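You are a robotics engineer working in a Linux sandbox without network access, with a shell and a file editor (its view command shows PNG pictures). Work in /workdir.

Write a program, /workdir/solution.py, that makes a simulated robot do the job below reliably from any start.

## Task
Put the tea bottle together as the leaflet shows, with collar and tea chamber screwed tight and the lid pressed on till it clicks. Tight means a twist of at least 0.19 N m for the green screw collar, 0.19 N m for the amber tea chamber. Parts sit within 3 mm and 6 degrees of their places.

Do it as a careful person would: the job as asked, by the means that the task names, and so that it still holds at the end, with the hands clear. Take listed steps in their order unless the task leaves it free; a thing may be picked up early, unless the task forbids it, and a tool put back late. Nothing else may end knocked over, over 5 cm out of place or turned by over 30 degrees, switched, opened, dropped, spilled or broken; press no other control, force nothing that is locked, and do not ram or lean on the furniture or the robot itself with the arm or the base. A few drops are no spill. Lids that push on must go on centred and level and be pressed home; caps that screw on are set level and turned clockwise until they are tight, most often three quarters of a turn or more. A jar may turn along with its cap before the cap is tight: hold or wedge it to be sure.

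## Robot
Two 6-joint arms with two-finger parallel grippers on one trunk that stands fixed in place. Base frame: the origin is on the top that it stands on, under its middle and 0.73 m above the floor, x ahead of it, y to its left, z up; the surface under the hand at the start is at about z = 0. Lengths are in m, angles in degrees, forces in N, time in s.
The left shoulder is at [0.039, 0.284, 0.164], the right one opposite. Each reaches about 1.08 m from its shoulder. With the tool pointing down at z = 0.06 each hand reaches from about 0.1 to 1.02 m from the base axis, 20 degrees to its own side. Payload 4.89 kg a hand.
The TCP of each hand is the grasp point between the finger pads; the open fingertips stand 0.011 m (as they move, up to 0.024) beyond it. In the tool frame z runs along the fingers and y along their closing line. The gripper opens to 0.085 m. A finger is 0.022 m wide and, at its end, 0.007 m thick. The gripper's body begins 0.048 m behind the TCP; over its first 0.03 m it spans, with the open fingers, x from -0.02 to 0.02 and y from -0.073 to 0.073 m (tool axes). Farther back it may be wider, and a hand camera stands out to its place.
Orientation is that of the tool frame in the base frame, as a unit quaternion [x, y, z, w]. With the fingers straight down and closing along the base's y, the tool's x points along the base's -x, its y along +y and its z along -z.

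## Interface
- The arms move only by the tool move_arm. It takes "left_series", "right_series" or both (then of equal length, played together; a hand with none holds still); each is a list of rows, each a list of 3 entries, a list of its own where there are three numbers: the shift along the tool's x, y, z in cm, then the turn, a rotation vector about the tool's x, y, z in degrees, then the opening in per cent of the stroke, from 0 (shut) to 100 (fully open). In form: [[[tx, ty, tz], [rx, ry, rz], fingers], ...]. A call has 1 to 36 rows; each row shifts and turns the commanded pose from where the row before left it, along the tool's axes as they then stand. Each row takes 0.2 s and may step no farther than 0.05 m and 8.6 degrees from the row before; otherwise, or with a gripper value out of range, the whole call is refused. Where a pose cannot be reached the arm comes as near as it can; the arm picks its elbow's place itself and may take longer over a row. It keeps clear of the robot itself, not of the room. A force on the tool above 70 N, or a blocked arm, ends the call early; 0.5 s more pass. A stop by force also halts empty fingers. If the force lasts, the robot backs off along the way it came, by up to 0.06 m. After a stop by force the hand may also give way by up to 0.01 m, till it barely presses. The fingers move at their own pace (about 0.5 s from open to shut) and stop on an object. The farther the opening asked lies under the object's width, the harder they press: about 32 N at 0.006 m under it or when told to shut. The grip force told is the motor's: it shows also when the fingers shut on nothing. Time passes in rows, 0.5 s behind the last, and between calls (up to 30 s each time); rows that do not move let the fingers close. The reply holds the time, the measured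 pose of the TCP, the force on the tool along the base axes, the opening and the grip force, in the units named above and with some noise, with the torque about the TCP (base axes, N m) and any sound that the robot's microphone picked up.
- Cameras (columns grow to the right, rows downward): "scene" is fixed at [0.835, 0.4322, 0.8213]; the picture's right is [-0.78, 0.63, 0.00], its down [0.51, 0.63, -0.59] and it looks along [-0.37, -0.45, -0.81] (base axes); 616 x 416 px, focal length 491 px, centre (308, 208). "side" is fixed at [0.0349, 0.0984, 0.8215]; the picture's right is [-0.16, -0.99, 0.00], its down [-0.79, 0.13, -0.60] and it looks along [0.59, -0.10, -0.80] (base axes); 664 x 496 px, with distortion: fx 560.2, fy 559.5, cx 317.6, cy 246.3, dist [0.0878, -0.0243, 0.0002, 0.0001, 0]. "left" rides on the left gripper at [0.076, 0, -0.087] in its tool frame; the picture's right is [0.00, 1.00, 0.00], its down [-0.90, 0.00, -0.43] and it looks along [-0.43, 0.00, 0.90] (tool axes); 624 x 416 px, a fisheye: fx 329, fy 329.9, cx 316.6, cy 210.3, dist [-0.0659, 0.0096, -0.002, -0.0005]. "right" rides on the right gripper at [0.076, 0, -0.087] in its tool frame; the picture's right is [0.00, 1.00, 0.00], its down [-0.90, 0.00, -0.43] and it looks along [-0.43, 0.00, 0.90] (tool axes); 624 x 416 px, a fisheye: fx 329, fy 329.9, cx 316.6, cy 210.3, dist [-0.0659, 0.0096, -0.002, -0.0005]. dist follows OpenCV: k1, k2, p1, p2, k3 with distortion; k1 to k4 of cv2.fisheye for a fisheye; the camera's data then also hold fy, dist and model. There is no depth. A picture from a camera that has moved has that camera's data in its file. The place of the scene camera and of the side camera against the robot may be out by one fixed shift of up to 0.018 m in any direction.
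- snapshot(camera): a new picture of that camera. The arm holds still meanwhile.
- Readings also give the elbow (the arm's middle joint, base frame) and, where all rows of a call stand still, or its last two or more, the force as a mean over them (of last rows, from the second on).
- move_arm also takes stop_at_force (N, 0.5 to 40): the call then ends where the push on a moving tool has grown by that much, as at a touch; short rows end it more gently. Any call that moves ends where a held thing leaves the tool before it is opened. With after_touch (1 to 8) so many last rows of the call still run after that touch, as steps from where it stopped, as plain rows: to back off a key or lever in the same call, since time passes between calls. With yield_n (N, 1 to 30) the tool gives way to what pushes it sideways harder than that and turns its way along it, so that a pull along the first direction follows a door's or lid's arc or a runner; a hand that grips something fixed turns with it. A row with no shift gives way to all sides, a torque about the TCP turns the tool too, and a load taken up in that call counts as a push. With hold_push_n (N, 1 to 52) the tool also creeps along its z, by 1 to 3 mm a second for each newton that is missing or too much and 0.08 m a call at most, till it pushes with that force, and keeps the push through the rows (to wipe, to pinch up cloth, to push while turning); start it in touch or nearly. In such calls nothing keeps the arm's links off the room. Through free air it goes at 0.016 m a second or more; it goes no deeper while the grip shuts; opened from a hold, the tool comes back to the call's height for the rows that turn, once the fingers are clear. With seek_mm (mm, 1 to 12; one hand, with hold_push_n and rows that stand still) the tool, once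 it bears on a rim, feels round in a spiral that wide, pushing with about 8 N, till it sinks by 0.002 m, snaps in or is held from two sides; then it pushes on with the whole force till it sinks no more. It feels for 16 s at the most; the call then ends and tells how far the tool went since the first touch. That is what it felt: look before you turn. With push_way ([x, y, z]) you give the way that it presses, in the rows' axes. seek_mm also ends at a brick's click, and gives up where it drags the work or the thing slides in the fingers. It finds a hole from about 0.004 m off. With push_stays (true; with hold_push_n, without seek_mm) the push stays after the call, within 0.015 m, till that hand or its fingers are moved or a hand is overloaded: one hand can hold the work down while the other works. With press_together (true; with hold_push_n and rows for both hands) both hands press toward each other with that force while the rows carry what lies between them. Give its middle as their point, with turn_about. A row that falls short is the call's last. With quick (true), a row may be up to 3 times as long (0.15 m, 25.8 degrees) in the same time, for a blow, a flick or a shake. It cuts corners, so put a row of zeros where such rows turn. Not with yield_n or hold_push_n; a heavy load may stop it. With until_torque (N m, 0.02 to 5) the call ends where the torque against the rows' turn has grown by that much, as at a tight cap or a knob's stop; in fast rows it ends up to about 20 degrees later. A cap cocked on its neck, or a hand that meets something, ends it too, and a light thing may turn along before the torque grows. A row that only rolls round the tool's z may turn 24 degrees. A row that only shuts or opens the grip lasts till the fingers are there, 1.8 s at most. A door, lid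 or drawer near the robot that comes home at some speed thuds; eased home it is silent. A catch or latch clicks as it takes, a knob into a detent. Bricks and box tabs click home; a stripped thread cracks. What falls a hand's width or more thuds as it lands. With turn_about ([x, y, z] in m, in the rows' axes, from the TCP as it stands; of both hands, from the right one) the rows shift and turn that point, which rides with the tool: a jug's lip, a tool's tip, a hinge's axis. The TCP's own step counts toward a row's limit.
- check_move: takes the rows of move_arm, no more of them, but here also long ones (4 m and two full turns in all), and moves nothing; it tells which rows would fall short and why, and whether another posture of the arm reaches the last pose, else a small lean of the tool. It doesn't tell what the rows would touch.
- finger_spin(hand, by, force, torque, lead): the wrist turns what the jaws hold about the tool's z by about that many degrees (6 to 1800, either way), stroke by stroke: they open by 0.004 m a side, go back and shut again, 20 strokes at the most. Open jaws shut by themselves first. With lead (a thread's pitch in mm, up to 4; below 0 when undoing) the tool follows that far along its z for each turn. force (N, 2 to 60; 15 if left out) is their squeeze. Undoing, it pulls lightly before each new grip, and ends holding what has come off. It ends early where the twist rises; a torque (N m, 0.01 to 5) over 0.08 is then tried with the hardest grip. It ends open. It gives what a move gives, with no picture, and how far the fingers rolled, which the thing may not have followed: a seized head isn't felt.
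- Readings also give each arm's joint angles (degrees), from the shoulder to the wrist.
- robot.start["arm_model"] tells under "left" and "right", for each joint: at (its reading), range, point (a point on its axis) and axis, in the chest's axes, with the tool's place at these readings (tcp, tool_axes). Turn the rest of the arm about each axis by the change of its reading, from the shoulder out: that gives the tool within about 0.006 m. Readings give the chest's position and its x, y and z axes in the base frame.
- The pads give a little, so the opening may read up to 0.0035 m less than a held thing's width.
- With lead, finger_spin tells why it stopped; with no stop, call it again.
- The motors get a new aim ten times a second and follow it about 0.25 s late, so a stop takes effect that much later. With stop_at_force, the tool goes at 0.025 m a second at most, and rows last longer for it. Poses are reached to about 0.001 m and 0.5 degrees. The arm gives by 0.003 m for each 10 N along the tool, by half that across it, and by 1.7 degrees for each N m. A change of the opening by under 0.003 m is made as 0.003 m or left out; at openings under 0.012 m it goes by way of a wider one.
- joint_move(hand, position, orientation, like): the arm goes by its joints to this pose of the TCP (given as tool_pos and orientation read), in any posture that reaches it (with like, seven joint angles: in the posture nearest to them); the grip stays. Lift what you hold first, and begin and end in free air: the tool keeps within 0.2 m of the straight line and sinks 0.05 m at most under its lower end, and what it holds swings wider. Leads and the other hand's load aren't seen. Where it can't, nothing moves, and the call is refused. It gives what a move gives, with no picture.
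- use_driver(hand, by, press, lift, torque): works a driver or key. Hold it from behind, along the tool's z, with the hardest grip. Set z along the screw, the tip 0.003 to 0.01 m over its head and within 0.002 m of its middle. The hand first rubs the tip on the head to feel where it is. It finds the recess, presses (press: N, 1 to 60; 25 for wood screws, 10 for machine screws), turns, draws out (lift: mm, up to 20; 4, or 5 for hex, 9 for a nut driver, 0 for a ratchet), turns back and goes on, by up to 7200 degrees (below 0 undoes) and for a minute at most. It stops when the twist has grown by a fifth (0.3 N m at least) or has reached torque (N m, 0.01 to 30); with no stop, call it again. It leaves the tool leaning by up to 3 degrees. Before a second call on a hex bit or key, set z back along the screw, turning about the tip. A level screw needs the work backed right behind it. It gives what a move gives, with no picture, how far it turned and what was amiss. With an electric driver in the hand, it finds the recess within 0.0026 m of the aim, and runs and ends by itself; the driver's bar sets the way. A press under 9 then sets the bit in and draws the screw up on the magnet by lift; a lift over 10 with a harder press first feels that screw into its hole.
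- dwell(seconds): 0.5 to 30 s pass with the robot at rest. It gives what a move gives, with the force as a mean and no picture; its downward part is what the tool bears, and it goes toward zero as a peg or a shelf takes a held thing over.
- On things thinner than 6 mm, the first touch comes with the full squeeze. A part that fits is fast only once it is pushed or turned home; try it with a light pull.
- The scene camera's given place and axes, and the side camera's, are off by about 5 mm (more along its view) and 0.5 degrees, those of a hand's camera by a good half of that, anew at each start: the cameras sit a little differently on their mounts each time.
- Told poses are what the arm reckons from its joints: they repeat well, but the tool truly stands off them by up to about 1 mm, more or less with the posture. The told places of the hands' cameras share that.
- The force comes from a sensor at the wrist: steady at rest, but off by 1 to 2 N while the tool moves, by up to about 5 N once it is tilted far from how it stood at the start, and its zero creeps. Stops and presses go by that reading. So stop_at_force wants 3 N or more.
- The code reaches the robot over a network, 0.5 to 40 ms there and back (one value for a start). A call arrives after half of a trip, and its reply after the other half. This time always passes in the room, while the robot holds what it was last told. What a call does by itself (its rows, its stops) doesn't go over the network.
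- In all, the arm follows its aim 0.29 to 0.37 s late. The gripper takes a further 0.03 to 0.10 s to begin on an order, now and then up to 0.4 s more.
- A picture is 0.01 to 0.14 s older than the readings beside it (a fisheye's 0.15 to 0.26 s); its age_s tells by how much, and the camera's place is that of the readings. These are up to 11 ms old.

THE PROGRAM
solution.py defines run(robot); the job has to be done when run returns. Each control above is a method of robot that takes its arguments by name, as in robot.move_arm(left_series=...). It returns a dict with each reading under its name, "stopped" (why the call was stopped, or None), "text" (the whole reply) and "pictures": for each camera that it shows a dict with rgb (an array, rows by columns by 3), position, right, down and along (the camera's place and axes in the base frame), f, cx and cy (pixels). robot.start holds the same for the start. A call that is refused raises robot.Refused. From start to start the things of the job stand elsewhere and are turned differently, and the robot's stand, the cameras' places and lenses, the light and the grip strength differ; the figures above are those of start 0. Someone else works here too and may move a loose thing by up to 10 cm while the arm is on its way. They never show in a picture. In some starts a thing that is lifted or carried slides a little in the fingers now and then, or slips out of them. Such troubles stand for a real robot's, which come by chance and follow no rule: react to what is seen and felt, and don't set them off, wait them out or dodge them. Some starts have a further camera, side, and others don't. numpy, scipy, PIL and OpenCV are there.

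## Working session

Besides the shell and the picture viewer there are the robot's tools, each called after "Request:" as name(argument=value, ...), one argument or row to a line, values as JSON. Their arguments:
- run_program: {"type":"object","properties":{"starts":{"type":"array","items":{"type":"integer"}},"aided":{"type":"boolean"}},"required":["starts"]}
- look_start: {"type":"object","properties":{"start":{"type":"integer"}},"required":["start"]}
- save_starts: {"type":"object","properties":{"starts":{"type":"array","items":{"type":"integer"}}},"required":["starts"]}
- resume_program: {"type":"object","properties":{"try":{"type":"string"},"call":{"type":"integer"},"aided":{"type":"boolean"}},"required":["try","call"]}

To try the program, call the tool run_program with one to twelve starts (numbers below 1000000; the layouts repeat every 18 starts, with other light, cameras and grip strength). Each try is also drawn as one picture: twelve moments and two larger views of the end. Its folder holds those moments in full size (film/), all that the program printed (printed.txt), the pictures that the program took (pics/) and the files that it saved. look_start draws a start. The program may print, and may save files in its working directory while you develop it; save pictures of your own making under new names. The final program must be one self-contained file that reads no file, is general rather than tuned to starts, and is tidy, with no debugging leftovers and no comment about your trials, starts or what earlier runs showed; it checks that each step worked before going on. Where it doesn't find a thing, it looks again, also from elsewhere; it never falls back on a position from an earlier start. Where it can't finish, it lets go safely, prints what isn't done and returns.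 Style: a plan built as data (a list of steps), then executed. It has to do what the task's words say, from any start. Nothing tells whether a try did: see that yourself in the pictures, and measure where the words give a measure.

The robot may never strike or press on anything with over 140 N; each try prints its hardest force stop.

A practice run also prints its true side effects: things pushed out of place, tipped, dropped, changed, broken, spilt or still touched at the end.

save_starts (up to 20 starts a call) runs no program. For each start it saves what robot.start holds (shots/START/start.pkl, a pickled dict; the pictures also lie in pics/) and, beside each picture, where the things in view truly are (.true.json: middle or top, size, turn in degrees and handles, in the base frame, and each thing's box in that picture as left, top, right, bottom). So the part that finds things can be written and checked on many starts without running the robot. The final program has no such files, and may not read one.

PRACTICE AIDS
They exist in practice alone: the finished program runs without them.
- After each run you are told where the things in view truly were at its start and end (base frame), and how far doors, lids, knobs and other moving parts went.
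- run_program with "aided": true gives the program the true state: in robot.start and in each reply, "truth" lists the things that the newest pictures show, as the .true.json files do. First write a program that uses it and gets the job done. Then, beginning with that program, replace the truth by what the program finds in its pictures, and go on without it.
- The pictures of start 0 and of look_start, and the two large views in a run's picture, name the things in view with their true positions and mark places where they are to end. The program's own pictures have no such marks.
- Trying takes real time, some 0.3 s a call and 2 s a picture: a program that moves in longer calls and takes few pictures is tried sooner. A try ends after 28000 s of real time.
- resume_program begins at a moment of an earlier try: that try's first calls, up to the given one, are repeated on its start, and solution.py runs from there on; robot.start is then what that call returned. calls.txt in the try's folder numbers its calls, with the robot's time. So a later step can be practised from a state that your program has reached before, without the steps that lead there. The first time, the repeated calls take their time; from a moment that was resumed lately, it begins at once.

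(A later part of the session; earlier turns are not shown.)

```bash
cd /workdir; grep 'RESULT\|PRINT\|> search\|> choose\|> measure\|> spot ' runs/033_start3/log.txt | cut -c1-170; cat dev/data.py; cat sm.sh lg.sh e.sh b.sh
```

```text
     > choose sleeve left h165 p0 room 15.0 at [271. 252.  73.]
     > spot sleeve [263.9 226.6  34.6] tilt 0.0 sc 0.58 ERR [-0.1 -0.4  0.6] ttilt 0
     > spot sleeve [263.9 226.8  34.6] tilt 0.0 sc 0.59 ERR [-0.1 -0.2  0.6] ttilt 0
RESULT dropped sleeve [0.278,0.056,0.028] 180
     > search sleeve [278.3  55.8  29.2] tilt 179.7 sc 0.60 ERR [ 0.3 -0.2  1.2] ttilt 180
     > choose sleeve left h135 p-25 room 15.0 at [273.  61.  45.]
     > choose sleeve left h240 p64 room 6.0 at [271. 243.  42.]
     > search sleeve [269.1 222.3  35.5] tilt 90.9 sc 0.59 ERR [0.1 0.3 0.5] ttilt 90
     > choose sleeve left h243 p-20 room 14.7 at [267. 218.  52.]
     > choose sleeve left h240 p48 room 15.0 at [269. 240.  54.]
     > search sleeve [263.4 238.8  35. ] tilt 179.5 sc 0.62 ERR [-0.6 -0.2  1. ] ttilt 0
     > choose sleeve left h285 p-30 room 15.0 at [266. 231.  50.]
     > choose sleeve left h240 p61 room 14.2 at [271. 243.  44.]
     > search sleeve [259.3 225.7  33.9] tilt 91.1 sc 0.60 ERR [-0.7  0.7 -0.1] ttilt 90
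     > choose sleeve left h240 p-15 room 15.0 at [257. 222.  50.]
     > choose sleeve left h240 p54 room 15.0 at [269. 241.  54.]
     > search sleeve [265.6 238.4  35.2] tilt 0.6 sc 0.62 ERR [-0.4  0.4  1.2] ttilt 180
     > choose sleeve left h210 p0 room 15.0 at [253. 261.  73.]
     > spot sleeve [266.  238.3  34.6] tilt 0.0 sc 0.60 ERR [0.  0.3 0.6] ttilt 180
     > spot sleeve [266.  238.3  34.6] tilt 0.0 sc 0.59 ERR [-0.   0.3  0.6] ttilt 180
RESULT retaken sleeve [0.265,0.239,0.034] 179
     > measure_load  sleeve [265.1 239.2  84.7] tilt 0.1 sc 0.48 ERR [0.1 0.2 0.7] ttilt 180
     > choose sleeve left h165 p0 room 15.0 at [269. 253.  73.]
     > search sleeve [260.8 228.5  35.5] tilt 179.4 sc 0.61 ERR [-0.2  0.5  1.5] ttilt 180
     > choose basket left h135 p0 room 15.0 at [252. 153.  85.]
     > spot basket [243.6 163.1  38.6] tilt 0.0 sc 0.49 ERR [-0.4  0.1  0.6] ttilt 0
     > choose basket left h105 p0 room 15.0 at [244. 163.  85.]
     > spot basket [243.4 163.1  38.6] tilt 0.0 sc 0.50 ERR [-0.6  0.1  0.6] ttilt 0
     > spot basket [243.2 162.9  38.6] tilt 0.0 sc 0.49 ERR [-0.8 -0.1  0.6] ttilt 0
RESULT dropped basket [0.217,0.142,0.038] 0
     > search basket [216.8 141.   38.7] tilt 2.3 sc 0.59 ERR [-0.2 -1.   0.7] ttilt 0
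     > choose basket left h135 p0 room 15.0 at [216. 142.  85.]
     > spot basket [216.8 141.7  38.6] tilt 0.0 sc 0.53 ERR [-0.2 -0.3  0.6] ttilt 0
     > spot basket [216.8 141.7  38.6] tilt 0.0 sc 0.52 ERR [-0.2 -0.3  0.6] ttilt 0
RESULT dropped basket [0.217,0.115,0.15] 20
     > search basket [130.8 144.6  15.3] tilt 87.6 sc 0.30 ERR [ -86.2   29.6 -134.7] ttilt 20
     > choose basket left h169 p-15 room -16.9 at [127. 145.  32.]
PRINT mend basket: the fingers met something on their way down to the basket
     > search basket [129.9 144.7  16.5] tilt 92.4 sc 0.34 ERR [-56.1  75.7  -2.5] ttilt 85
     > choose basket left h-12 p0 room -16.0 at [130. 145.  34.]
PRINT mend basket: the fingers met something on their way down to the basket
PRINT mend basket: the basket is nowhere to be seen
PRINT mend basket: the basket is nowhere to be seen
PRINT FAILED mend basket
     > choose collar right h210 p0 room 15.0 at [ 122. -155.   38.]
     > spot collar [ 122.4 -154.8   28. ] tilt 0.0 sc 0.52 ERR [0.4 0.2 0. ] ttilt 0
     > spot collar [ 122.4 -154.8   28. ] tilt 0.0 sc 0.52 ERR [0.4 0.2 0. ] ttilt 0
RESULT dropped collar [0.089,-0.17,0.032] 164
     > search collar [  92.3 -170.1   29.2] tilt 173.3 sc 0.43 ERR [ 3.3 -0.1 -2.8] ttilt 164
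     > choose collar right h206 p45 room -14.9 at [ 102. -165.   45.]
     > measure_load  collar [  91.5 -170.8   81.9] tilt 171.5 sc 0.42 ERR [ 2.5  0.2 -0.1] ttilt 165
     > choose collar right h90 p-53 room -4.6 at [ 121. -139.   43.]
     > search collar [ 121.6 -152.9   31.4] tilt 89.1 sc 0.53 ERR [-0.4  1.1 -1.6] ttilt 90
     > choose collar right h272 p0 room 2.2 at [ 121. -147.   45.]
     > measure_load  collar [ 122.1 -153.4   83.2] tilt 90.1 sc 0.51 ERR [0.1 0.6 1.2] ttilt 90
     > choose collar right h270 p65 room 0.0 at [ 120. -140.   36.]
     > search collar [ 118.5 -141.8   26. ] tilt 2.4 sc 0.57 ERR [ 0.5  1.2 -2. ] ttilt 0
     > choose collar right h315 p0 room 15.0 at [ 118. -141.   36.]
     > spot collar [ 118.4 -142.1   28. ] tilt 0.0 sc 0.53 ERR [0.4 0.9 0. ] ttilt 0
     > spot collar [ 118.5 -142.1   28. ] tilt 0.0 sc 0.52 ERR [0.5 0.9 0. ] ttilt 0
RESULT retaken collar [0.119,-0.142,0.028] 0
     > measure_load  collar [ 118.6 -141.6   77.8] tilt 0.2 sc 0.46 ERR [-0.4  1.4  0.8] ttilt 0
     > choose collar right h210 p0 room 15.0 at [ 120. -153.   39.]
     > search collar [ 120.7 -153.    25.7] tilt 1.3 sc 0.58 ERR [-0.3  1.  -2.3] ttilt 0
     > choose disc right h240 p14 room 15.0 at [ 127. -225.   48.]
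     > spot disc [ 124.  -230.8   21.9] tilt 0.0 sc 0.48 ERR [-0.   0.2 -0.1] ttilt 0
     > spot disc [ 123.9 -230.8   21.9] tilt 0.0 sc 0.45 ERR [-0.1  0.2 -0.1] ttilt 0
RESULT dropped disc [0.124,-0.21,0.022] 0
     > search disc [ 124.6 -208.7   19.6] tilt 2.6 sc 0.45 ERR [ 0.6  1.3 -2.4] ttilt 0
     > choose disc right h285 p14 room 8.5 at [ 123. -203.   46.]
     > spot disc [ 124.1 -209.1   21.9] tilt 0.0 sc 0.52 ERR [ 0.1  0.9 -0.1] ttilt 0
     > spot disc [ 124.3 -209.5   21.9] tilt 0.0 sc 0.49 ERR [ 0.3  0.5 -0.1] ttilt 0
RESULT dropped disc [0.185,-0.217,0.029] 30
     > search disc [153.2 146.9   5.6] tilt 103.8 sc 0.35 ERR [-31.8 363.9 -23.4] ttilt 30
     > choose disc left h280 p-30 room -32.5 at [153. 149.  28.]
PRINT mend disc: the fingers met something on their way down to the disc
     > search disc [131.7 281.2   2.7] tilt 128.0 sc 0.45 ERR [-53.3 498.2 -26.3] ttilt 30
     > choose disc left h119 p25 room 15.0 at [141. 265.  28.]
PRINT mend disc: the fingers met something on their way down to the disc
     > search disc [139.1 151.2  13.3] tilt 105.9 sc 0.33 ERR [-45.9 368.2 -15.7] ttilt 30
     > choose disc left h232 p-20 room -23.1 at [144. 157.  32.]
PRINT mend disc: the fingers missed the disc
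     > search disc [287.7 116.5  -0.1] tilt 125.5 sc 0.35 ERR [102.7 333.5 -29.1] ttilt 30
     > choose disc left h142 p5 room 15.0 at [280. 122.  26.]
PRINT mend disc: the fingers met something on their way down to the disc
PRINT FAILED mend disc
     > choose chamber right h195 p0 room 15.0 at [ 223. -153.   59.]
     > spot chamber [ 243.  -157.1   36.9] tilt 0.0 sc 0.48 ERR [ 0.   0.9 -0.1] ttilt 0
     > choose chamber right h195 p0 room 15.0 at [ 243. -157.   59.]
     > spot chamber [ 243.2 -157.2   36.9] tilt 0.0 sc 0.50 ERR [ 0.2  0.8 -0.1] ttilt 0
     > spot chamber [ 243.2 -157.2   36.9] tilt 0.0 sc 0.51 ERR [ 0.2  0.8 -0.1] ttilt 0
RESULT dropped chamber [0.243,-0.158,0.037] 0
     > search chamber [ 175.9 -156.3   28.4] tilt 179.8 sc 0.42 ERR [-67.1   1.7  -8.6] ttilt 0
     > choose chamber right h345 p-30 room 15.0 at [ 183. -158.   42.]
     > measure_load  chamber [ 176.7 -155.2   79.3] tilt 178.4 sc 0.37 ERR [-66.3   2.8  42.3] ttilt 0
     > choose chamber right h255 p58 room 14.7 at [ 223. -139.   40.]
     > search chamber [ 222.3 -143.8   31.2] tilt 84.7 sc 0.40 ERR [-20.7  14.2  -5.8] ttilt 0
     > choose chamber right h256 p50 room 15.0 at [ 225. -135.   40.]
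     > measure_load  chamber [ 222.9 -143.5   85.6] tilt 84.9 sc 0.51 ERR [-20.1  14.5  48.6] ttilt 0
     > choose chamber right h165 p-35 room 15.0 at [ 217. -150.   47.]
     > search chamber [ 222.6 -150.2   35.9] tilt 0.2 sc 0.47 ERR [-20.4   7.8  -1.1] ttilt 0
     > choose chamber right h195 p0 room 15.0 at [ 223. -150.   58.]
     > spot chamber [ 222.7 -150.4   36.9] tilt 0.0 sc 0.50 ERR [-20.3   7.6  -0.1] ttilt 0
     > spot chamber [ 222.5 -150.7   36.9] tilt 0.0 sc 0.50 ERR [-20.5   7.3  -0.1] ttilt 0
RESULT dropped chamber [0.243,-0.158,0.037] 0
     > search chamber [ 156.7 -176.2   30. ] tilt 89.3 sc 0.46 ERR [-86.3 -18.2  -7. ] ttilt 0
     > choose chamber right h242 p-5 room -23.9 at [ 157. -176.   44.]
PRINT drop_test chamber: the fingers met something on their way down to the chamber
PRINT FAILED drop_test chamber
     > search chamber [ 157.2 -176.2   30.3] tilt 89.0 sc 0.45 ERR [-85.8 -18.2  -6.7] ttilt 0
     > choose chamber right h242 p-5 room -23.6 at [ 158. -176.   44.]
PRINT mend chamber: the fingers met something on their way down to the chamber
     > search chamber [ 157.1 -176.1   30.1] tilt 89.0 sc 0.46 ERR [-85.9 -18.1  -6.9] ttilt 0
     > choose chamber right h242 p-5 room -23.8 at [ 157. -175.   44.]
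PRINT mend chamber: the fingers met something on their way down to the chamber
     > search chamber [ 157.4 -176.3   30.6] tilt 88.8 sc 0.47 ERR [-85.6 -18.3  -6.4] ttilt 0
     > choose chamber right h241 p-5 room -23.5 at [ 158. -176.   45.]
PRINT mend chamber: the fingers met something on their way down to the chamber
     > search chamber [ 157.8 -176.5   30.6] tilt 89.1 sc 0.46 ERR [-85.2 -18.5  -6.4] ttilt 0
     > choose chamber right h242 p-5 room -23.1 at [ 158. -176.   45.]
PRINT mend chamber: the fingers met something on their way down to the chamber
PRINT FAILED mend chamber
     > choose lid right h135 p0 room 15.0 at [ 224. -230.   33.]
     > spot lid [ 230.4 -232.4   15. ] tilt 0.0 sc 0.61 ERR [ 3.4  0.6 -0. ] ttilt 0
     > spot lid [ 230.6 -232.7   15. ] tilt 0.0 sc 0.59 ERR [ 3.6  0.3 -0. ] ttilt 0
RESULT dropped lid [0.227,-0.233,0.015] 0
     > search lid [ 314.8 -102.7    7.9] tilt 172.9 sc 0.55 ERR [ 87.8 130.3  -7.1] ttilt 0
     > choose lid right h225 p30 room 15.0 at [321. -96.  25.]
     > measure_load  lid [ 314.7 -102.8   58.6] tilt 179.4 sc 0.52 ERR [ 87.7 130.2  43.6] ttilt 0
     > choose lid right h165 p0 room 15.0 at [ 221. -227.   46.]
     > search lid [ 230.8 -229.8   12. ] tilt 178.4 sc 0.54 ERR [ 3.8  3.2 -3. ] ttilt 0
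     > choose lid right h135 p35 room 15.0 at [ 238. -237.   29.]
     > measure_load  lid [ 230.7 -229.2   67.5] tilt 170.0 sc 0.48 ERR [ 3.7  3.8 52.5] ttilt 0
     > choose lid right h165 p0 room 12.6 at [ 224. -228.   40.]
     > search lid [ 228.8 -229.3   12. ] tilt 178.1 sc 0.54 ERR [ 1.8  3.7 -3. ] ttilt 0
     > choose lid right h135 p35 room 15.0 at [ 236. -236.   28.]
     > measure_load  lid [ 228.6 -228.5   67.2] tilt 169.5 sc 0.48 ERR [ 1.6  4.5 52.2] ttilt 0
     > choose lid right h165 p0 room 13.0 at [ 224. -228.   40.]
     > search lid [ 227.5 -228.8   12.5] tilt 178.8 sc 0.54 ERR [ 0.5  4.2 -2.5] ttilt 0
     > choose lid right h135 p35 room 15.0 at [ 235. -236.   29.]
     > measure_load  lid [ 227.4 -228.2   67.9] tilt 169.5 sc 0.48 ERR [ 0.4  4.8 52.9] ttilt 0
     > choose lid right h165 p0 room 12.9 at [ 224. -228.   41.]
     > search lid [ 229.  -229.5   12.4] tilt 179.2 sc 0.54 ERR [ 2.   3.5 -2.6] ttilt 0
     > choose lid right h135 p35 room 15.0 at [ 236. -237.   29.]
     > measure_load  lid [ 228.8 -228.9   67.4] tilt 169.5 sc 0.49 ERR [ 1.8  4.1 52.4] ttilt 0
     > choose lid right h165 p0 room 13.2 at [ 224. -229.   40.]
     > search lid [ 227.8 -229.    12.8] tilt 177.9 sc 0.55 ERR [ 0.8  4.  -2.2] ttilt 0
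     > choose lid right h135 p35 room 15.0 at [ 235. -236.   29.]
     > measure_load  lid [ 227.6 -227.8   67.9] tilt 169.5 sc 0.49 ERR [ 0.6  5.2 52.9] ttilt 0
     > choose lid right h165 p0 room 12.7 at [ 224. -228.   40.]
     > search lid [ 226.9 -228.8   12.5] tilt 179.0 sc 0.55 ERR [-0.1  4.2 -2.5] ttilt 0
     > choose lid right h135 p35 room 15.0 at [ 234. -236.   29.]
     > measure_load  lid [ 226.9 -228.1   67.5] tilt 169.6 sc 0.48 ERR [-0.1  4.9 52.5] ttilt 0
     > choose lid right h165 p0 room 13.1 at [ 224. -228.   41.]
     > search lid [ 228.7 -227.2   12.9] tilt 179.2 sc 0.54 ERR [ 1.7  5.8 -2.1] ttilt 0
     > choose lid right h135 p35 room 15.0 at [ 236. -235.   30.]
     > measure_load  lid [ 228.2 -226.7   67.1] tilt 169.8 sc 0.48 ERR [ 1.2  6.3 52.1] ttilt 0
     > choose lid right h165 p0 room 12.4 at [ 223. -228.   41.]
     > search lid [ 229.  -229.6   12.8] tilt 178.6 sc 0.54 ERR [ 2.   3.4 -2.2] ttilt 0
     > choose lid right h135 p35 room 15.0 at [ 236. -237.   29.]
     > measure_load  lid [ 228.8 -228.9   67.1] tilt 169.5 sc 0.48 ERR [ 1.8  4.1 52.1] ttilt 0
     > choose lid right h165 p0 room 12.7 at [ 224. -229.   41.]
     > search lid [ 227.6 -229.5   12.9] tilt 179.3 sc 0.55 ERR [ 0.6  3.5 -2.1] ttilt 0
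     > choose lid right h135 p35 room 15.0 at [ 235. -237.   30.]
     > measure_load  lid [ 227.1 -229.1   66.8] tilt 169.5 sc 0.46 ERR [ 0.1  3.9 51.8] ttilt 0
     > choose lid right h165 p0 room 13.4 at [ 225. -228.   41.]
     > search lid [ 226.9 -227.3   12.9] tilt 178.8 sc 0.54 ERR [-0.1  5.7 -2.1] ttilt 0
     > choose lid right h135 p35 room 15.0 at [ 234. -235.   30.]
     > measure_load  lid [ 227.  -226.6   67.7] tilt 169.7 sc 0.49 ERR [-0.   6.4 52.7] ttilt 0
     > choose lid right h165 p0 room 12.5 at [ 224. -228.   41.]
     > search lid [ 228.5 -229.9   12.6] tilt 177.7 sc 0.55 ERR [ 1.5  3.1 -2.4] ttilt 0
     > choose lid right h135 p35 room 15.0 at [ 236. -237.   29.]
     > measure_load  lid [ 228.3 -229.    66.9] tilt 169.8 sc 0.47 ERR [ 1.3  4.  51.9] ttilt 0
     > choose lid right h165 p0 room 12.8 at [ 224. -228.   41.]
PRINT drop_test lid: no steady sight of the lid
PRINT FAILED drop_test lid
     > search lid [ 228.5 -228.    13. ] tilt 178.6 sc 0.55 ERR [ 1.5  5.  -2. ] ttilt 0
     > choose lid right h135 p35 room 15.0 at [ 236. -235.   30.]
     > measure_load  lid [ 228.1 -226.1   67.6] tilt 169.5 sc 0.49 ERR [ 1.1  6.9 52.6] ttilt 0
     > choose lid right h165 p0 room 13.1 at [ 224. -229.   41.]
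     > search lid [ 226.8 -228.7   13.5] tilt 178.1 sc 0.55 ERR [-0.2  4.3 -1.5] ttilt 0
     > choose lid right h345 p-25 room 15.0 at [ 233. -230.   30.]
     > measure_load  lid [ 227.7 -228.1   64.1] tilt 179.7 sc 0.46 ERR [ 0.7  4.9 49.1] ttilt 0
     > choose lid right h240 p65 room -3.5 at [ 230. -134.   40.]
     > search lid [ 216.  -149.4   31.4] tilt 89.4 sc 0.55 ERR [-11.   83.6  16.4] ttilt 0
     > choose lid right h240 p10 room -12.4 at [ 218. -146.   45.]
     > measure_load  lid [ 216.  -149.2   84.1] tilt 90.0 sc 0.65 ERR [-11.   83.8  69.1] ttilt 0
     > choose lid right h195 p10 room 15.0 at [ 224. -150.   45.]
     > search lid [ 219.9 -148.2   31.8] tilt 89.7 sc 0.43 ERR [-7.1 84.8 16.8] ttilt 0
     > choose lid right h195 p0 room 15.0 at [ 222. -148.   45.]
     > measure_load  lid [ 219.4 -147.7   83.9] tilt 90.0 sc 0.66 ERR [-7.6 85.3 68.9] ttilt 0
     > choose lid right h195 p-0 room 13.7 at [ 223. -151.   45.]
PRINT mend lid: the lid is nowhere to be seen
     > search lid [ 101.  -143.5   20. ] tilt 9.2 sc 0.31 ERR [-126.    89.5    5. ] ttilt 0
     > choose lid right h375 p9 room -18.2 at [  98. -144.   37.]
     > choose lid right h375 p15 room -15.1 at [  98. -144.   33.]
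PRINT mend lid: the fingers met something on their way down to the lid
     > search lid [ 103.1 -140.8   18.9] tilt 3.4 sc 0.32 ERR [-123.9   92.2    3.9] ttilt 0
     > choose lid right h331 p3 room 6.2 at [ 102. -140.   37.]
     > spot lid [ 100.8 -145.9   15. ] tilt 0.0 sc 0.43 ERR [-126.2   87.1   -0. ] ttilt 0
     > spot lid [ 100.  -144.6   15. ] tilt 0.0 sc 0.44 ERR [-127.    88.4   -0. ] ttilt 0
PRINT mend lid: the fingers missed the lid
     > choose lid right h345 p10 room -3.0 at [  97. -144.   32.]
     > choose lid right h345 p20 room 4.0 at [  93. -143.   32.]
PRINT mend lid: the fingers missed the lid
PRINT FAILED mend lid
     > choose ring left h60 p0 room -12.4 at [153. 170.  37.]
     > spot ring [151.1 168.3  21.3] tilt 0.0 sc 0.68 ERR [-0.9 -0.7  0.3] ttilt 0
     > spot ring [150.9 168.5  21.3] tilt 0.0 sc 0.67 ERR [-1.1 -0.5  0.3] ttilt 0
PRINT drop_test ring: the ring doesn't come off its post
PRINT FAILED drop_test ring
     > choose ring left h60 p0 room -14.6 at [151. 169.  37.]
     > spot ring [149.1 169.2  21.3] tilt 0.0 sc 0.41 ERR [ 0.1 -1.8  2.3] ttilt 30
     > spot ring [151.8 168.3  21.3] tilt 0.0 sc 0.40 ERR [ 2.8 -2.7  2.3] ttilt 30
     > spot ring [149.  169.1  21.3] tilt 0.0 sc 0.39 ERR [ 0.  -1.9  2.3] ttilt 30
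     > spot ring [149.3 169.3  21.3] tilt 0.0 sc 0.38 ERR [ 0.3 -1.7  2.3] ttilt 30
PRINT mend ring: the ring doesn't come off its post
     > choose ring left h60 p0 room -16.0 at [149. 169.  37.]
     > spot ring [148.1 169.7  21.3] tilt 0.0 sc 0.38 ERR [ 0.1 -2.3  2.3] ttilt 30
     > spot ring [148.1 169.9  21.3] tilt 0.0 sc 0.39 ERR [ 0.1 -2.1  2.3] ttilt 30
PRINT mend ring: the ring doesn't come off its post
     > choose ring left h60 p0 room -16.9 at [148. 170.  37.]
     > spot ring [145.  164.9   7.8] tilt 13.4 sc 0.50 ERR [ -2.   -8.1 -11.2] ttilt 31
PRINT mend ring: the ring is out of reach
PRINT mend ring: the ring is out of reach
PRINT FAILED mend ring
import os; os.environ["OMP_NUM_THREADS"]="1"; os.environ["OPENBLAS_NUM_THREADS"]="1"
import sys,pickle,glob,os,numpy as np,cv2
sys.path.insert(0,'/workdir/dev')
from sheet import sheet
np.set_printoptions(precision=2,suppress=True,linewidth=200)
exec(''.join(open('/workdir/src/'+f).read() for f in ('a_head.py','b_see.py','c_hand.py','d_job.py')))
P={p.name:p for p in PARTS}
XY=np.eye(3)[:2]; XYZ=np.eye(3)
def load(run):
    S=pickle.load(open(f'/workdir/runs/{run}/shots.pkl','rb'))
    for i,s in enumerate(S): s['run']=run; s['i']=i
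    return S
def rgb(s): return cv2.imdecode(s['png'],1)
def view(s,mount=np.zeros(6)):
    d=dict(s); d['rgb']=rgb(s); return View(d,*s['tool'],s['width'],mount)
def true(s,n): return Pose(np.array(s['truth'][n]['centre'],float))
def draw(v,items,size=75,scale=3,centre=None):
    c=v.project((items[0][1].middle if centre is None else centre)[None])[0]; o=c-size
    M=np.array([[scale,0,-o[0]*scale],[0,scale,-o[1]*scale]])
    im=cv2.warpAffine(v.picture['rgb'],M,(int(2*size*scale),)*2,flags=cv2.INTER_CUBIC)
    for part,pose in items:
        if part is None: continue
        for p in v.trace(part,pose,3)[1]: cv2.circle(im,tuple(int(round(x)) for x in (p-o)*scale),1,(255,0,255),-1)
    return im
RUNS=['016_start3']+['018_start%d'%k for k in range(100,108)]
ZMID=dict(body=62.5,sleeve=34.65,basket=38.6,ring=21.3,collar=28,disc=22.25,chamber=36.9,lid=14.95)
MOUNTS=pickle.load(open("mounts.pkl","rb"))
def unmoved(S,s,n):
    t0=next(x['truth'][n] for x in S if n in x['truth'])
    return n in s['truth'] and s['truth'][n]['centre']==t0['centre'] and s['truth'][n]['tilt']==0
def gather(S,hand):
    sight=[];poses={}
    for s in S:
        if s['cam']!=hand or not (s['tag']=='calib' or s['tag'].startswith('pick') or s['tag']=='place sleeve'): continue
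        v=view(s); v.s=s
        for n,part in P.items():
            if not unmoved(S,s,n): continue
            if n=='body' and not unmoved(S,s,'sleeve') and s['tag']!='place sleeve': continue
            p=true(s,n); p.middle[2]=ZMID[n]/1000
            if np.linalg.norm(p.middle-v.eye)>0.42 or v.trace(part,p)[3]<0.8: continue
            poses.setdefault(part,p); sight.append((v,part))
    return sight,poses
def mounts(run):
    st=pickle.load(open(f'/workdir/runs/{run}/states.pkl','rb'))[-1]
    return dict(left=np.array(st['mounts'][0]),right=np.array(st['mounts'][1]))
def views(run,tag):
    M=mounts(run); out=[]
    for s in load(run):
        if s['tag']==tag: v=view(s,M[s['cam']]); v.s=s; out.append(v)
    return out
#!/bin/bash
# sm.sh run [cols]: the log without calls
grep -v '^#\|^     ~' /workdir/runs/$1/log.txt | sed 's/^     //; s/  */ /g; s/\[ /[/g; s/ \]/]/g' | cut -c1-${2:-170}
#!/bin/bash
# lg.sh run from-pattern to-pattern [cols]
sed -n "/$2/,/$3/p" /workdir/runs/$1/log.txt | grep -v 'snap ' | grep -v '     ~\|     err' | sed 's/ F\[/ [/; s/ tilt 0//; s/the torque grew by the amount asked/TORQUE/' | awk '/^     /{printf " %s", substr($0,6,200); next}{printf "\n%s",$0}' | cut -c1-${4:-200}
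#!/bin/bash
# e.sh run [from] [to]: on_bottle/calibrate/print lines
sed -n "/${2:-=====}/,/${3:-zzz}/p" /workdir/runs/$1/log.txt | grep '> inspect\|> calib\|PRINT\|> search\|None\|> regrip\|Error\|~ leaflet\|~ grey\|~ cream' | sed 's/^     > //; s/  */ /g; s/\[ /[/g; s/ \]/]/g; s/ ttilt 0//; s/inspect //' | cut -c1-150
#!/bin/bash
cd /workdir/src; cat "$@" z_hook.py > ../solution.py; python3 -m py_compile ../solution.py
```

Request:
run_program(
  starts=[200,201,202,203,204,205,206,207,208,209,210,211],
  aided=true,
)

```text
start 200: the program ran to its end; ended at 692 s after 496 calls; force stops 0; side effects: none; picture: runs/034_start200/film.png
truly, at the start (base frame, m): tea bottle body middle [0.501, -0.013, 0.063], turned 121.0 degrees; teal grip sleeve middle [0.465, -0.235, 0.034], turned 97.0 degrees; steel strainer basket middle [0.456, -0.159, 0.038], turned 97.0 degrees; orange seal ring middle [0.555, -0.146, 0.021], turned 97.0 degrees; steel sieve disc middle [0.564, 0.234, 0.022], turned 98.0 degrees; green screw collar middle [0.575, 0.159, 0.028], turned 98.0 degrees; amber tea chamber middle [0.476, 0.146, 0.037], turned 98.0 degrees; tea bottle lid middle [0.465, 0.221, 0.015], turned 98.0 degrees; grey tea bottle tray middle [0.51, -0.19, 0.012], turned 97.0 degrees; cream tea bottle tray middle [0.52, 0.19, 0.007], turned 98.0 degrees; tea bottle leaflet middle [0.24, -0.068, 0.133], turned 76.0 degrees
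truly, at the end (base frame, m): tea bottle body middle [0.51, -0.01, 0.063], turned 79.0 degrees; teal grip sleeve middle [0.51, -0.01, 0.038], turned 25.0 degrees; steel strainer basket middle [0.51, -0.01, 0.106], turned 68.0 degrees; orange seal ring middle [0.511, -0.01, 0.129], turned 68.0 degrees; steel sieve disc middle [0.51, -0.011, 0.155], turned 36.0 degrees; green screw collar middle [0.51, -0.01, 0.134], turned -5.0 degrees; amber tea chamber middle [0.51, -0.01, 0.171], turned 53.0 degrees; tea bottle lid middle [0.51, -0.01, 0.201], turned 81.0 degrees; grey tea bottle tray middle [0.51, -0.19, 0.012], turned 97.0 degrees; cream tea bottle tray middle [0.52, 0.19, 0.007], turned 98.0 degrees; tea bottle leaflet middle [0.24, -0.068, 0.133], turned 76.0 degrees; yellow t-shirt middle [0.317, -0.535, 0.011], its own corners (two of the hem, then the upper outer ends) [[0.207, -0.563, 0.013], [0.208, -0.487, 0.008], [0.287, -0.469, 0.009], [0.288, -0.598, 0.011]], the middle of its top edge [0.205, -0.54, 0.009], 28% lying open
the bottle is put together

start 201: the program ran to its end; ended at 930 s after 653 calls; force stops 0; side effects: none; picture: runs/034_start201/film.png
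truly, at the start (base frame, m): tea bottle body middle [0.186, 0.005, 0.063], turned -65.0 degrees; teal grip sleeve middle [0.264, 0.227, 0.034], turned -100.0 degrees; steel strainer basket middle [0.251, 0.152, 0.038], turned -100.0 degrees; orange seal ring middle [0.153, 0.169, 0.021], turned -100.0 degrees; steel sieve disc middle [0.124, -0.231, 0.022], turned -89.0 degrees; green screw collar middle [0.122, -0.155, 0.028], turned -89.0 degrees; amber tea chamber middle [0.222, -0.153, 0.037], turned -89.0 degrees; tea bottle lid middle [0.224, -0.229, 0.015], turned -89.0 degrees; tea bottle leaflet middle [0.526, 0.037, 0.133], turned -101.0 degrees
truly, at the end (base frame, m): tea bottle body middle [0.187, 0.009, 0.063], turned -87.0 degrees; teal grip sleeve middle [0.186, 0.009, 0.038], turned 127.0 degrees; steel strainer basket middle [0.187, 0.008, 0.107], turned -147.0 degrees; orange seal ring middle [0.186, 0.008, 0.129], turned -129.0 degrees; steel sieve disc middle [0.187, 0.009, 0.156], turned -91.0 degrees; green screw collar middle [0.187, 0.009, 0.134], turned -138.0 degrees; amber tea chamber middle [0.187, 0.009, 0.171], turned -73.0 degrees; tea bottle lid middle [0.187, 0.009, 0.201], turned -47.0 degrees; tea bottle leaflet middle [0.526, 0.037, 0.133], turned -101.0 degrees; yellow t-shirt middle [0.383, 0.535, 0.011], its own corners (two of the hem, then the upper outer ends) [[0.493, 0.563, 0.013], [0.492, 0.487, 0.008], [0.413, 0.469, 0.009], [0.413, 0.598, 0.011]], the middle of its top edge [0.495, 0.54, 0.009], 28% lying open; grey tea bottle tray middle [0.209, 0.198, 0.012], turned -100.0 degrees
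slide the sleeve onto the body: a part slipped out of the fingers
slide the sleeve onto the body: a part slipped out of the fingers
the bottle is put together

start 202: the program ran to its end; ended at 789 s after 563 calls; force stops 0; side effects: none; picture: runs/034_start202/film.png
truly, at the start (base frame, m): tea bottle body middle [0.44, -0.064, 0.063], turned 116.0 degrees; teal grip sleeve middle [0.423, -0.288, 0.034], turned 91.0 degrees; steel strainer basket middle [0.421, -0.212, 0.038], turned 91.0 degrees; orange seal ring middle [0.521, -0.211, 0.021], turned 91.0 degrees; steel sieve disc middle [0.495, 0.188, 0.022], turned 94.0 degrees; green screw collar middle [0.5, 0.112, 0.028], turned 94.0 degrees; amber tea chamber middle [0.4, 0.106, 0.037], turned 94.0 degrees; tea bottle lid middle [0.395, 0.182, 0.015], turned 94.0 degrees; grey tea bottle tray middle [0.472, -0.249, 0.012], turned 91.0 degrees; cream tea bottle tray middle [0.448, 0.147, 0.007], turned 94.0 degrees
truly, at the end (base frame, m): tea bottle body middle [0.442, -0.063, 0.063], turned 110.0 degrees; teal grip sleeve middle [0.442, -0.063, 0.038], turned 68.0 degrees; steel strainer basket middle [0.442, -0.064, 0.106], turned 101.0 degrees; orange seal ring middle [0.443, -0.064, 0.129], turned 100.0 degrees; steel sieve disc middle [0.442, -0.063, 0.155], turned 56.0 degrees; green screw collar middle [0.442, -0.063, 0.134], turned 34.0 degrees; amber tea chamber middle [0.442, -0.063, 0.171], turned 82.0 degrees; tea bottle lid middle [0.442, -0.063, 0.201], turned 69.0 degrees; grey tea bottle tray middle [0.472, -0.249, 0.012], turned 91.0 degrees; cream tea bottle tray middle [0.448, 0.147, 0.007], turned 94.0 degrees; tea bottle leaflet middle [0.176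, -0.098, 0.133], turned 96.0 degrees
the bottle is put together

start 203: the program ran to its end; ended at 683 s after 501 calls; force stops 0; side effects: none; picture: runs/034_start203/film.png
truly, at the start (base frame, m): tea bottle body middle [0.485, -0.037, 0.063], turned 84.0 degrees; teal grip sleeve middle [0.456, -0.275, 0.034], turned 81.0 degrees; steel strainer basket middle [0.468, -0.2, 0.038], turned 81.0 degrees; orange seal ring middle [0.567, -0.216, 0.021], turned 81.0 degrees; steel sieve disc middle [0.556, 0.187, 0.022], turned 103.0 degrees; green screw collar middle [0.573, 0.112, 0.028], turned 103.0 degrees; amber tea chamber middle [0.476, 0.09, 0.037], turned 103.0 degrees; tea bottle lid middle [0.459, 0.164, 0.015], turned 103.0 degrees; grey tea bottle tray middle [0.511, -0.245, 0.012], turned 81.0 degrees; cream tea bottle tray middle [0.516, 0.138, 0.007], turned 103.0 degrees
truly, at the end (base frame, m): tea bottle body middle [0.495, -0.034, 0.063], turned 26.0 degrees; teal grip sleeve middle [0.496, -0.034, 0.038], turned 95.0 degrees; steel strainer basket middle [0.496, -0.034, 0.107], turned 37.0 degrees; orange seal ring middle [0.497, -0.034, 0.129], turned 37.0 degrees; steel sieve disc middle [0.495, -0.034, 0.156], turned 54.0 degrees; green screw collar middle [0.495, -0.034, 0.134], turned -12.0 degrees; amber tea chamber middle [0.495, -0.034, 0.171], turned 77.0 degrees; tea bottle lid middle [0.495, -0.034, 0.201], turned 84.0 degrees; grey tea bottle tray middle [0.511, -0.245, 0.012], turned 81.0 degrees; tea bottle leaflet middle [0.244, -0.148, 0.133], turned 100.0 degrees; cream tea bottle tray middle [0.516, 0.138, 0.007], turned 103.0 degrees
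the bottle is put together

start 204: the program ran to its end; ended at 667 s after 472 calls; force stops 0; side effects: none; picture: runs/034_start204/film.png
truly, at the start (base frame, m): tea bottle body middle [0.47, -0.03, 0.063], turned 107.0 degrees; teal grip sleeve middle [0.457, -0.216, 0.034], turned 78.0 degrees; steel strainer basket middle [0.473, -0.142, 0.038], turned 78.0 degrees; orange seal ring middle [0.571, -0.163, 0.021], turned 78.0 degrees; steel sieve disc middle [0.58, 0.238, 0.022], turned 90.0 degrees; green screw collar middle [0.58, 0.162, 0.028], turned 90.0 degrees; amber tea chamber middle [0.48, 0.162, 0.037], turned 90.0 degrees; tea bottle lid middle [0.48, 0.238, 0.015], turned 90.0 degrees; grey tea bottle tray middle [0.514, -0.189, 0.012], turned 78.0 degrees; cream tea bottle tray middle [0.53, 0.2, 0.007], turned 90.0 degrees
truly, at the end (base frame, m): tea bottle body middle [0.48, -0.029, 0.063], turned 58.0 degrees; teal grip sleeve middle [0.48, -0.029, 0.038], turned 41.0 degrees; steel strainer basket middle [0.48, -0.029, 0.106], turned 42.0 degrees; orange seal ring middle [0.481, -0.029, 0.129], turned 41.0 degrees; steel sieve disc middle [0.479, -0.029, 0.156], turned 23.0 degrees; green screw collar middle [0.48, -0.029, 0.134], turned -25.0 degrees; amber tea chamber middle [0.48, -0.029, 0.171], turned 38.0 degrees; tea bottle lid middle [0.48, -0.029, 0.201], turned 56.0 degrees; cream tea bottle tray middle [0.53, 0.2, 0.007], turned 90.0 degrees; grey tea bottle tray middle [0.514, -0.189, 0.012], turned 78.0 degrees; tea bottle leaflet middle [0.227, 0.1, 0.133], turned 74.0 degrees; yellow t-shirt middle [0.317, -0.535, 0.011], its own corners (two of the hem, then the upper outer ends)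 [[0.207, -0.563, 0.013], [0.208, -0.487, 0.008], [0.287, -0.469, 0.009], [0.288, -0.598, 0.011]], the middle of its top edge [0.205, -0.54, 0.009], 28% lying open
the bottle is put together

start 205: the program ran to its end; ended at 762 s after 561 calls; force stops 0; side effects: none; picture: runs/034_start205/film.png
truly, at the start (base frame, m): tea bottle body middle [0.184, 0.04, 0.063], turned -54.0 degrees; teal grip sleeve middle [0.238, 0.235, 0.034], turned -94.0 degrees; steel strainer basket middle [0.233, 0.159, 0.038], turned -94.0 degrees; orange seal ring middle [0.133, 0.166, 0.021], turned -94.0 degrees; steel sieve disc middle [0.143, -0.234, 0.022], turned -91.0 degrees; green screw collar middle [0.145, -0.158, 0.028], turned -91.0 degrees; amber tea chamber middle [0.245, -0.16, 0.037], turned -91.0 degrees; tea bottle lid middle [0.243, -0.236, 0.015], turned -91.0 degrees; tea bottle leaflet middle [0.478, -0.06, 0.133], turned -105.0 degrees
truly, at the end (base frame, m): tea bottle body middle [0.179, 0.043, 0.063], turned -71.0 degrees; teal grip sleeve middle [0.178, 0.042, 0.038], turned -147.0 degrees; steel strainer basket middle [0.178, 0.043, 0.107], turned -134.0 degrees; orange seal ring middle [0.178, 0.042, 0.129], turned -115.0 degrees; steel sieve disc middle [0.179, 0.043, 0.156], turned -88.0 degrees; green screw collar middle [0.179, 0.043, 0.134], turned -108.0 degrees; amber tea chamber middle [0.179, 0.043, 0.171], turned -71.0 degrees; tea bottle lid middle [0.179, 0.043, 0.201], turned -47.0 degrees; tea bottle leaflet middle [0.478, -0.06, 0.133], turned -105.0 degrees; yellow t-shirt middle [0.383, 0.535, 0.011], its own corners (two of the hem, then the upper outer ends) [[0.493, 0.563, 0.013], [0.492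, 0.487, 0.008], [0.413, 0.469, 0.009], [0.413, 0.598, 0.011]], the middle of its top edge [0.495, 0.54, 0.009], 28% lying open
lay the disc in the collar: a part slipped out of the fingers
the bottle is put together

start 206: the program ran to its end; ended at 702 s after 506 calls; force stops 0; side effects: none; picture: runs/034_start206/film.png
truly, at the start (base frame, m): tea bottle body middle [0.2, -0.014, 0.063], turned -128.0 degrees; teal grip sleeve middle [0.226, 0.235, 0.034], turned -92.0 degrees; steel strainer basket middle [0.223, 0.159, 0.038], turned -92.0 degrees; orange seal ring middle [0.124, 0.163, 0.021], turned -92.0 degrees; steel sieve disc middle [0.14, -0.227, 0.022], turned -92.0 degrees; green screw collar middle [0.143, -0.151, 0.028], turned -92.0 degrees; amber tea chamber middle [0.242, -0.155, 0.037], turned -92.0 degrees; tea bottle lid middle [0.24, -0.231, 0.015], turned -92.0 degrees; tea bottle leaflet middle [0.484, 0.014, 0.133], turned -71.0 degrees
truly, at the end (base frame, m): tea bottle body middle [0.208, 0.008, 0.063], turned 103.0 degrees; teal grip sleeve middle [0.208, 0.008, 0.038], turned 97.0 degrees; steel strainer basket middle [0.208, 0.008, 0.107], turned 114.0 degrees; orange seal ring middle [0.208, 0.008, 0.129], turned 130.0 degrees; steel sieve disc middle [0.208, 0.008, 0.156], turned -149.0 degrees; green screw collar middle [0.208, 0.008, 0.134], turned 134.0 degrees; amber tea chamber middle [0.208, 0.008, 0.171], turned -148.0 degrees; tea bottle lid middle [0.208, 0.008, 0.201], turned -53.0 degrees; tea bottle leaflet middle [0.484, 0.014, 0.133], turned -71.0 degrees; yellow t-shirt middle [0.383, 0.535, 0.011], its own corners (two of the hem, then the upper outer ends) [[0.493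, 0.563, 0.013], [0.492, 0.487, 0.008], [0.413, 0.469, 0.009], [0.413, 0.598, 0.011]], the middle of its top edge [0.495, 0.54, 0.009], 28% lying open
the bottle is put together

start 207: the program ran to its end; ended at 701 s after 515 calls; force stops 0; side effects: none; picture: runs/034_start207/film.png
truly, at the start (base frame, m): tea bottle body middle [0.203, -0.028, 0.063], turned -96.0 degrees; teal grip sleeve middle [0.234, 0.233, 0.034], turned -85.0 degrees; steel strainer basket middle [0.24, 0.158, 0.038], turned -85.0 degrees; orange seal ring middle [0.14, 0.15, 0.021], turned -85.0 degrees; steel sieve disc middle [0.125, -0.228, 0.022], turned -89.0 degrees; green screw collar middle [0.123, -0.152, 0.028], turned -89.0 degrees; amber tea chamber middle [0.223, -0.149, 0.037], turned -89.0 degrees; tea bottle lid middle [0.224, -0.225, 0.015], turned -89.0 degrees; tea bottle leaflet middle [0.491, -0.093, 0.133], turned -72.0 degrees
truly, at the end (base frame, m): tea bottle body middle [0.207, -0.015, 0.063], turned -155.0 degrees; teal grip sleeve middle [0.208, -0.015, 0.038], turned 172.0 degrees; steel strainer basket middle [0.207, -0.015, 0.106], turned -169.0 degrees; orange seal ring middle [0.206, -0.015, 0.129], turned -158.0 degrees; steel sieve disc middle [0.207, -0.015, 0.156], turned -97.0 degrees; green screw collar middle [0.207, -0.015, 0.134], turned 173.0 degrees; amber tea chamber middle [0.207, -0.015, 0.171], turned -98.0 degrees; tea bottle lid middle [0.207, -0.015, 0.201], turned -51.0 degrees; tea bottle leaflet middle [0.491, -0.093, 0.133], turned -72.0 degrees; yellow t-shirt middle [0.383, 0.535, 0.011], its own corners (two of the hem, then the upper outer ends) [[0.493, 0.563, 0.013], [0.492, 0.487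, 0.008], [0.413, 0.469, 0.009], [0.412, 0.598, 0.011]], the middle of its top edge [0.495, 0.54, 0.009], 28% lying open
the bottle is put together

start 208: the program ran to its end; ended at 698 s after 524 calls; force stops 0; side effects: none; picture: runs/034_start208/film.png
truly, at the start (base frame, m): tea bottle body middle [0.484, -0.052, 0.063], turned 90.0 degrees; teal grip sleeve middle [0.43, -0.288, 0.034], turned 90.0 degrees; steel strainer basket middle [0.43, -0.212, 0.038], turned 90.0 degrees; orange seal ring middle [0.53, -0.212, 0.021], turned 90.0 degrees; steel sieve disc middle [0.509, 0.173, 0.022], turned 87.0 degrees; green screw collar middle [0.505, 0.097, 0.028], turned 87.0 degrees; amber tea chamber middle [0.405, 0.102, 0.037], turned 87.0 degrees; tea bottle lid middle [0.409, 0.178, 0.015], turned 87.0 degrees; grey tea bottle tray middle [0.48, -0.25, 0.012], turned 90.0 degrees; cream tea bottle tray middle [0.457, 0.137, 0.007], turned 87.0 degrees; tea bottle leaflet middle [0.183, -0.038, 0.133], turned 90.0 degrees
truly, at the end (base frame, m): tea bottle body middle [0.483, -0.053, 0.063], turned 84.0 degrees; teal grip sleeve middle [0.484, -0.053, 0.038], turned 70.0 degrees; steel strainer basket middle [0.483, -0.053, 0.107], turned 95.0 degrees; orange seal ring middle [0.483, -0.053, 0.129], turned 95.0 degrees; steel sieve disc middle [0.484, -0.053, 0.156], turned 67.0 degrees; green screw collar middle [0.483, -0.053, 0.134], turned 75.0 degrees; amber tea chamber middle [0.483, -0.053, 0.171], turned 88.0 degrees; tea bottle lid middle [0.483, -0.053, 0.201], turned 67.0 degrees; grey tea bottle tray middle [0.48, -0.25, 0.012], turned 90.0 degrees; cream tea bottle tray middle [0.457, 0.137, 0.007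], turned 87.0 degrees
the bottle is put together

start 209: the program ran to its end; ended at 676 s after 512 calls; force stops 0; side effects: none; picture: runs/034_start209/film.png
truly, at the start (base frame, m): tea bottle body middle [0.212, -0.038, 0.063], turned -61.0 degrees; teal grip sleeve middle [0.226, 0.237, 0.034], turned -93.0 degrees; steel strainer basket middle [0.223, 0.161, 0.038], turned -93.0 degrees; orange seal ring middle [0.123, 0.166, 0.021], turned -93.0 degrees; steel sieve disc middle [0.133, -0.22, 0.022], turned -95.0 degrees; green screw collar middle [0.14, -0.144, 0.028], turned -95.0 degrees; amber tea chamber middle [0.239, -0.153, 0.037], turned -95.0 degrees; tea bottle lid middle [0.233, -0.229, 0.015], turned -95.0 degrees; tea bottle leaflet middle [0.509, -0.043, 0.133], turned -74.0 degrees
truly, at the end (base frame, m): tea bottle body middle [0.22, -0.024, 0.063], turned -169.0 degrees; teal grip sleeve middle [0.221, -0.024, 0.038], turned 97.0 degrees; steel strainer basket middle [0.22, -0.024, 0.107], turned 133.0 degrees; orange seal ring middle [0.22, -0.023, 0.129], turned 148.0 degrees; steel sieve disc middle [0.22, -0.024, 0.156], turned -116.0 degrees; green screw collar middle [0.22, -0.024, 0.134], turned 123.0 degrees; amber tea chamber middle [0.22, -0.024, 0.171], turned -115.0 degrees; tea bottle lid middle [0.22, -0.024, 0.201], turned -61.0 degrees; tea bottle leaflet middle [0.509, -0.043, 0.133], turned -74.0 degrees; yellow t-shirt middle [0.383, 0.535, 0.011], its own corners (two of the hem, then the upper outer ends) [[0.493, 0.563, 0.013], [0.492, 0.487, 0.008], [0.413, 0.469, 0.009], [0.412, 0.598, 0.011]], the middle of its top edge [0.495, 0.54, 0.009], 28% lying open
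the bottle is put together

start 210: the program ran to its end; ended at 709 s after 506 calls; force stops 0; side effects: none; picture: runs/034_start210/film.png
truly, at the start (base frame, m): tea bottle body middle [0.469, -0.066, 0.063], turned 68.0 degrees; teal grip sleeve middle [0.405, -0.278, 0.034], turned 85.0 degrees; steel strainer basket middle [0.411, -0.202, 0.038], turned 85.0 degrees; orange seal ring middle [0.511, -0.21, 0.021], turned 85.0 degrees; steel sieve disc middle [0.53, 0.188, 0.022], turned 90.0 degrees; green screw collar middle [0.53, 0.112, 0.028], turned 90.0 degrees; amber tea chamber middle [0.43, 0.112, 0.037], turned 90.0 degrees; tea bottle lid middle [0.43, 0.188, 0.015], turned 90.0 degrees; grey tea bottle tray middle [0.458, -0.244, 0.012], turned 85.0 degrees; cream tea bottle tray middle [0.48, 0.15, 0.007], turned 90.0 degrees
truly, at the end (base frame, m): tea bottle body middle [0.479, -0.066, 0.063], turned 24.0 degrees; teal grip sleeve middle [0.479, -0.066, 0.038], turned 71.0 degrees; steel strainer basket middle [0.48, -0.066, 0.107], turned 52.0 degrees; orange seal ring middle [0.479, -0.066, 0.129], turned 51.0 degrees; steel sieve disc middle [0.48, -0.066, 0.156], turned 47.0 degrees; green screw collar middle [0.479, -0.066, 0.134], turned 38.0 degrees; amber tea chamber middle [0.479, -0.066, 0.171], turned 73.0 degrees; tea bottle lid middle [0.479, -0.066, 0.201], turned 68.0 degrees; grey tea bottle tray middle [0.458, -0.244, 0.012], turned 85.0 degrees; cream tea bottle tray middle [0.48, 0.15, 0.007], turned 90.0 degrees
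the bottle is put together

start 211: the program ran to its end; ended at 717 s after 526 calls; force stops 0; side effects: none; picture: runs/034_start211/film.png
truly, at the start (base frame, m): tea bottle body middle [0.513, 0.026, 0.063], turned 56.0 degrees; teal grip sleeve middle [0.48, -0.238, 0.034], turned 90.0 degrees; steel strainer basket middle [0.48, -0.162, 0.038], turned 90.0 degrees; orange seal ring middle [0.58, -0.162, 0.021], turned 90.0 degrees; steel sieve disc middle [0.57, 0.223, 0.022], turned 85.0 degrees; green screw collar middle [0.562, 0.148, 0.028], turned 85.0 degrees; amber tea chamber middle [0.463, 0.157, 0.037], turned 85.0 degrees; tea bottle lid middle [0.47, 0.233, 0.015], turned 85.0 degrees; grey tea bottle tray middle [0.53, -0.2, 0.012], turned 90.0 degrees; cream tea bottle tray middle [0.516, 0.19, 0.007], turned 85.0 degrees; tea bottle leaflet middle [0.181, -0.028, 0.133], turned 84.0 degrees
truly, at the end (base frame, m): tea bottle body middle [0.527, 0.029, 0.063], turned 6.0 degrees; teal grip sleeve middle [0.526, 0.029, 0.038], turned 25.0 degrees; steel strainer basket middle [0.527, 0.03, 0.106], turned 57.0 degrees; orange seal ring middle [0.528, 0.029, 0.129], turned 56.0 degrees; steel sieve disc middle [0.527, 0.029, 0.156], turned 28.0 degrees; green screw collar middle [0.527, 0.029, 0.134], turned -26.0 degrees; amber tea chamber middle [0.527, 0.029, 0.171], turned 44.0 degrees; tea bottle lid middle [0.527, 0.029, 0.201], turned 58.0 degrees; grey tea bottle tray middle [0.53, -0.2, 0.012], turned 90.0 degrees; cream tea bottle tray middle [0.516, 0.19, 0.007], turned 85.0 degrees; yellow t-shirt middle [0.317, -0.535, 0.011], its own corners (two of the hem, then the upper outer ends) [[0.207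, -0.563, 0.013], [0.208, -0.487, 0.008], [0.287, -0.469, 0.009], [0.288, -0.598, 0.011]], the middle of its top edge [0.206, -0.54, 0.009], 28% lying open
the bottle is put together
```

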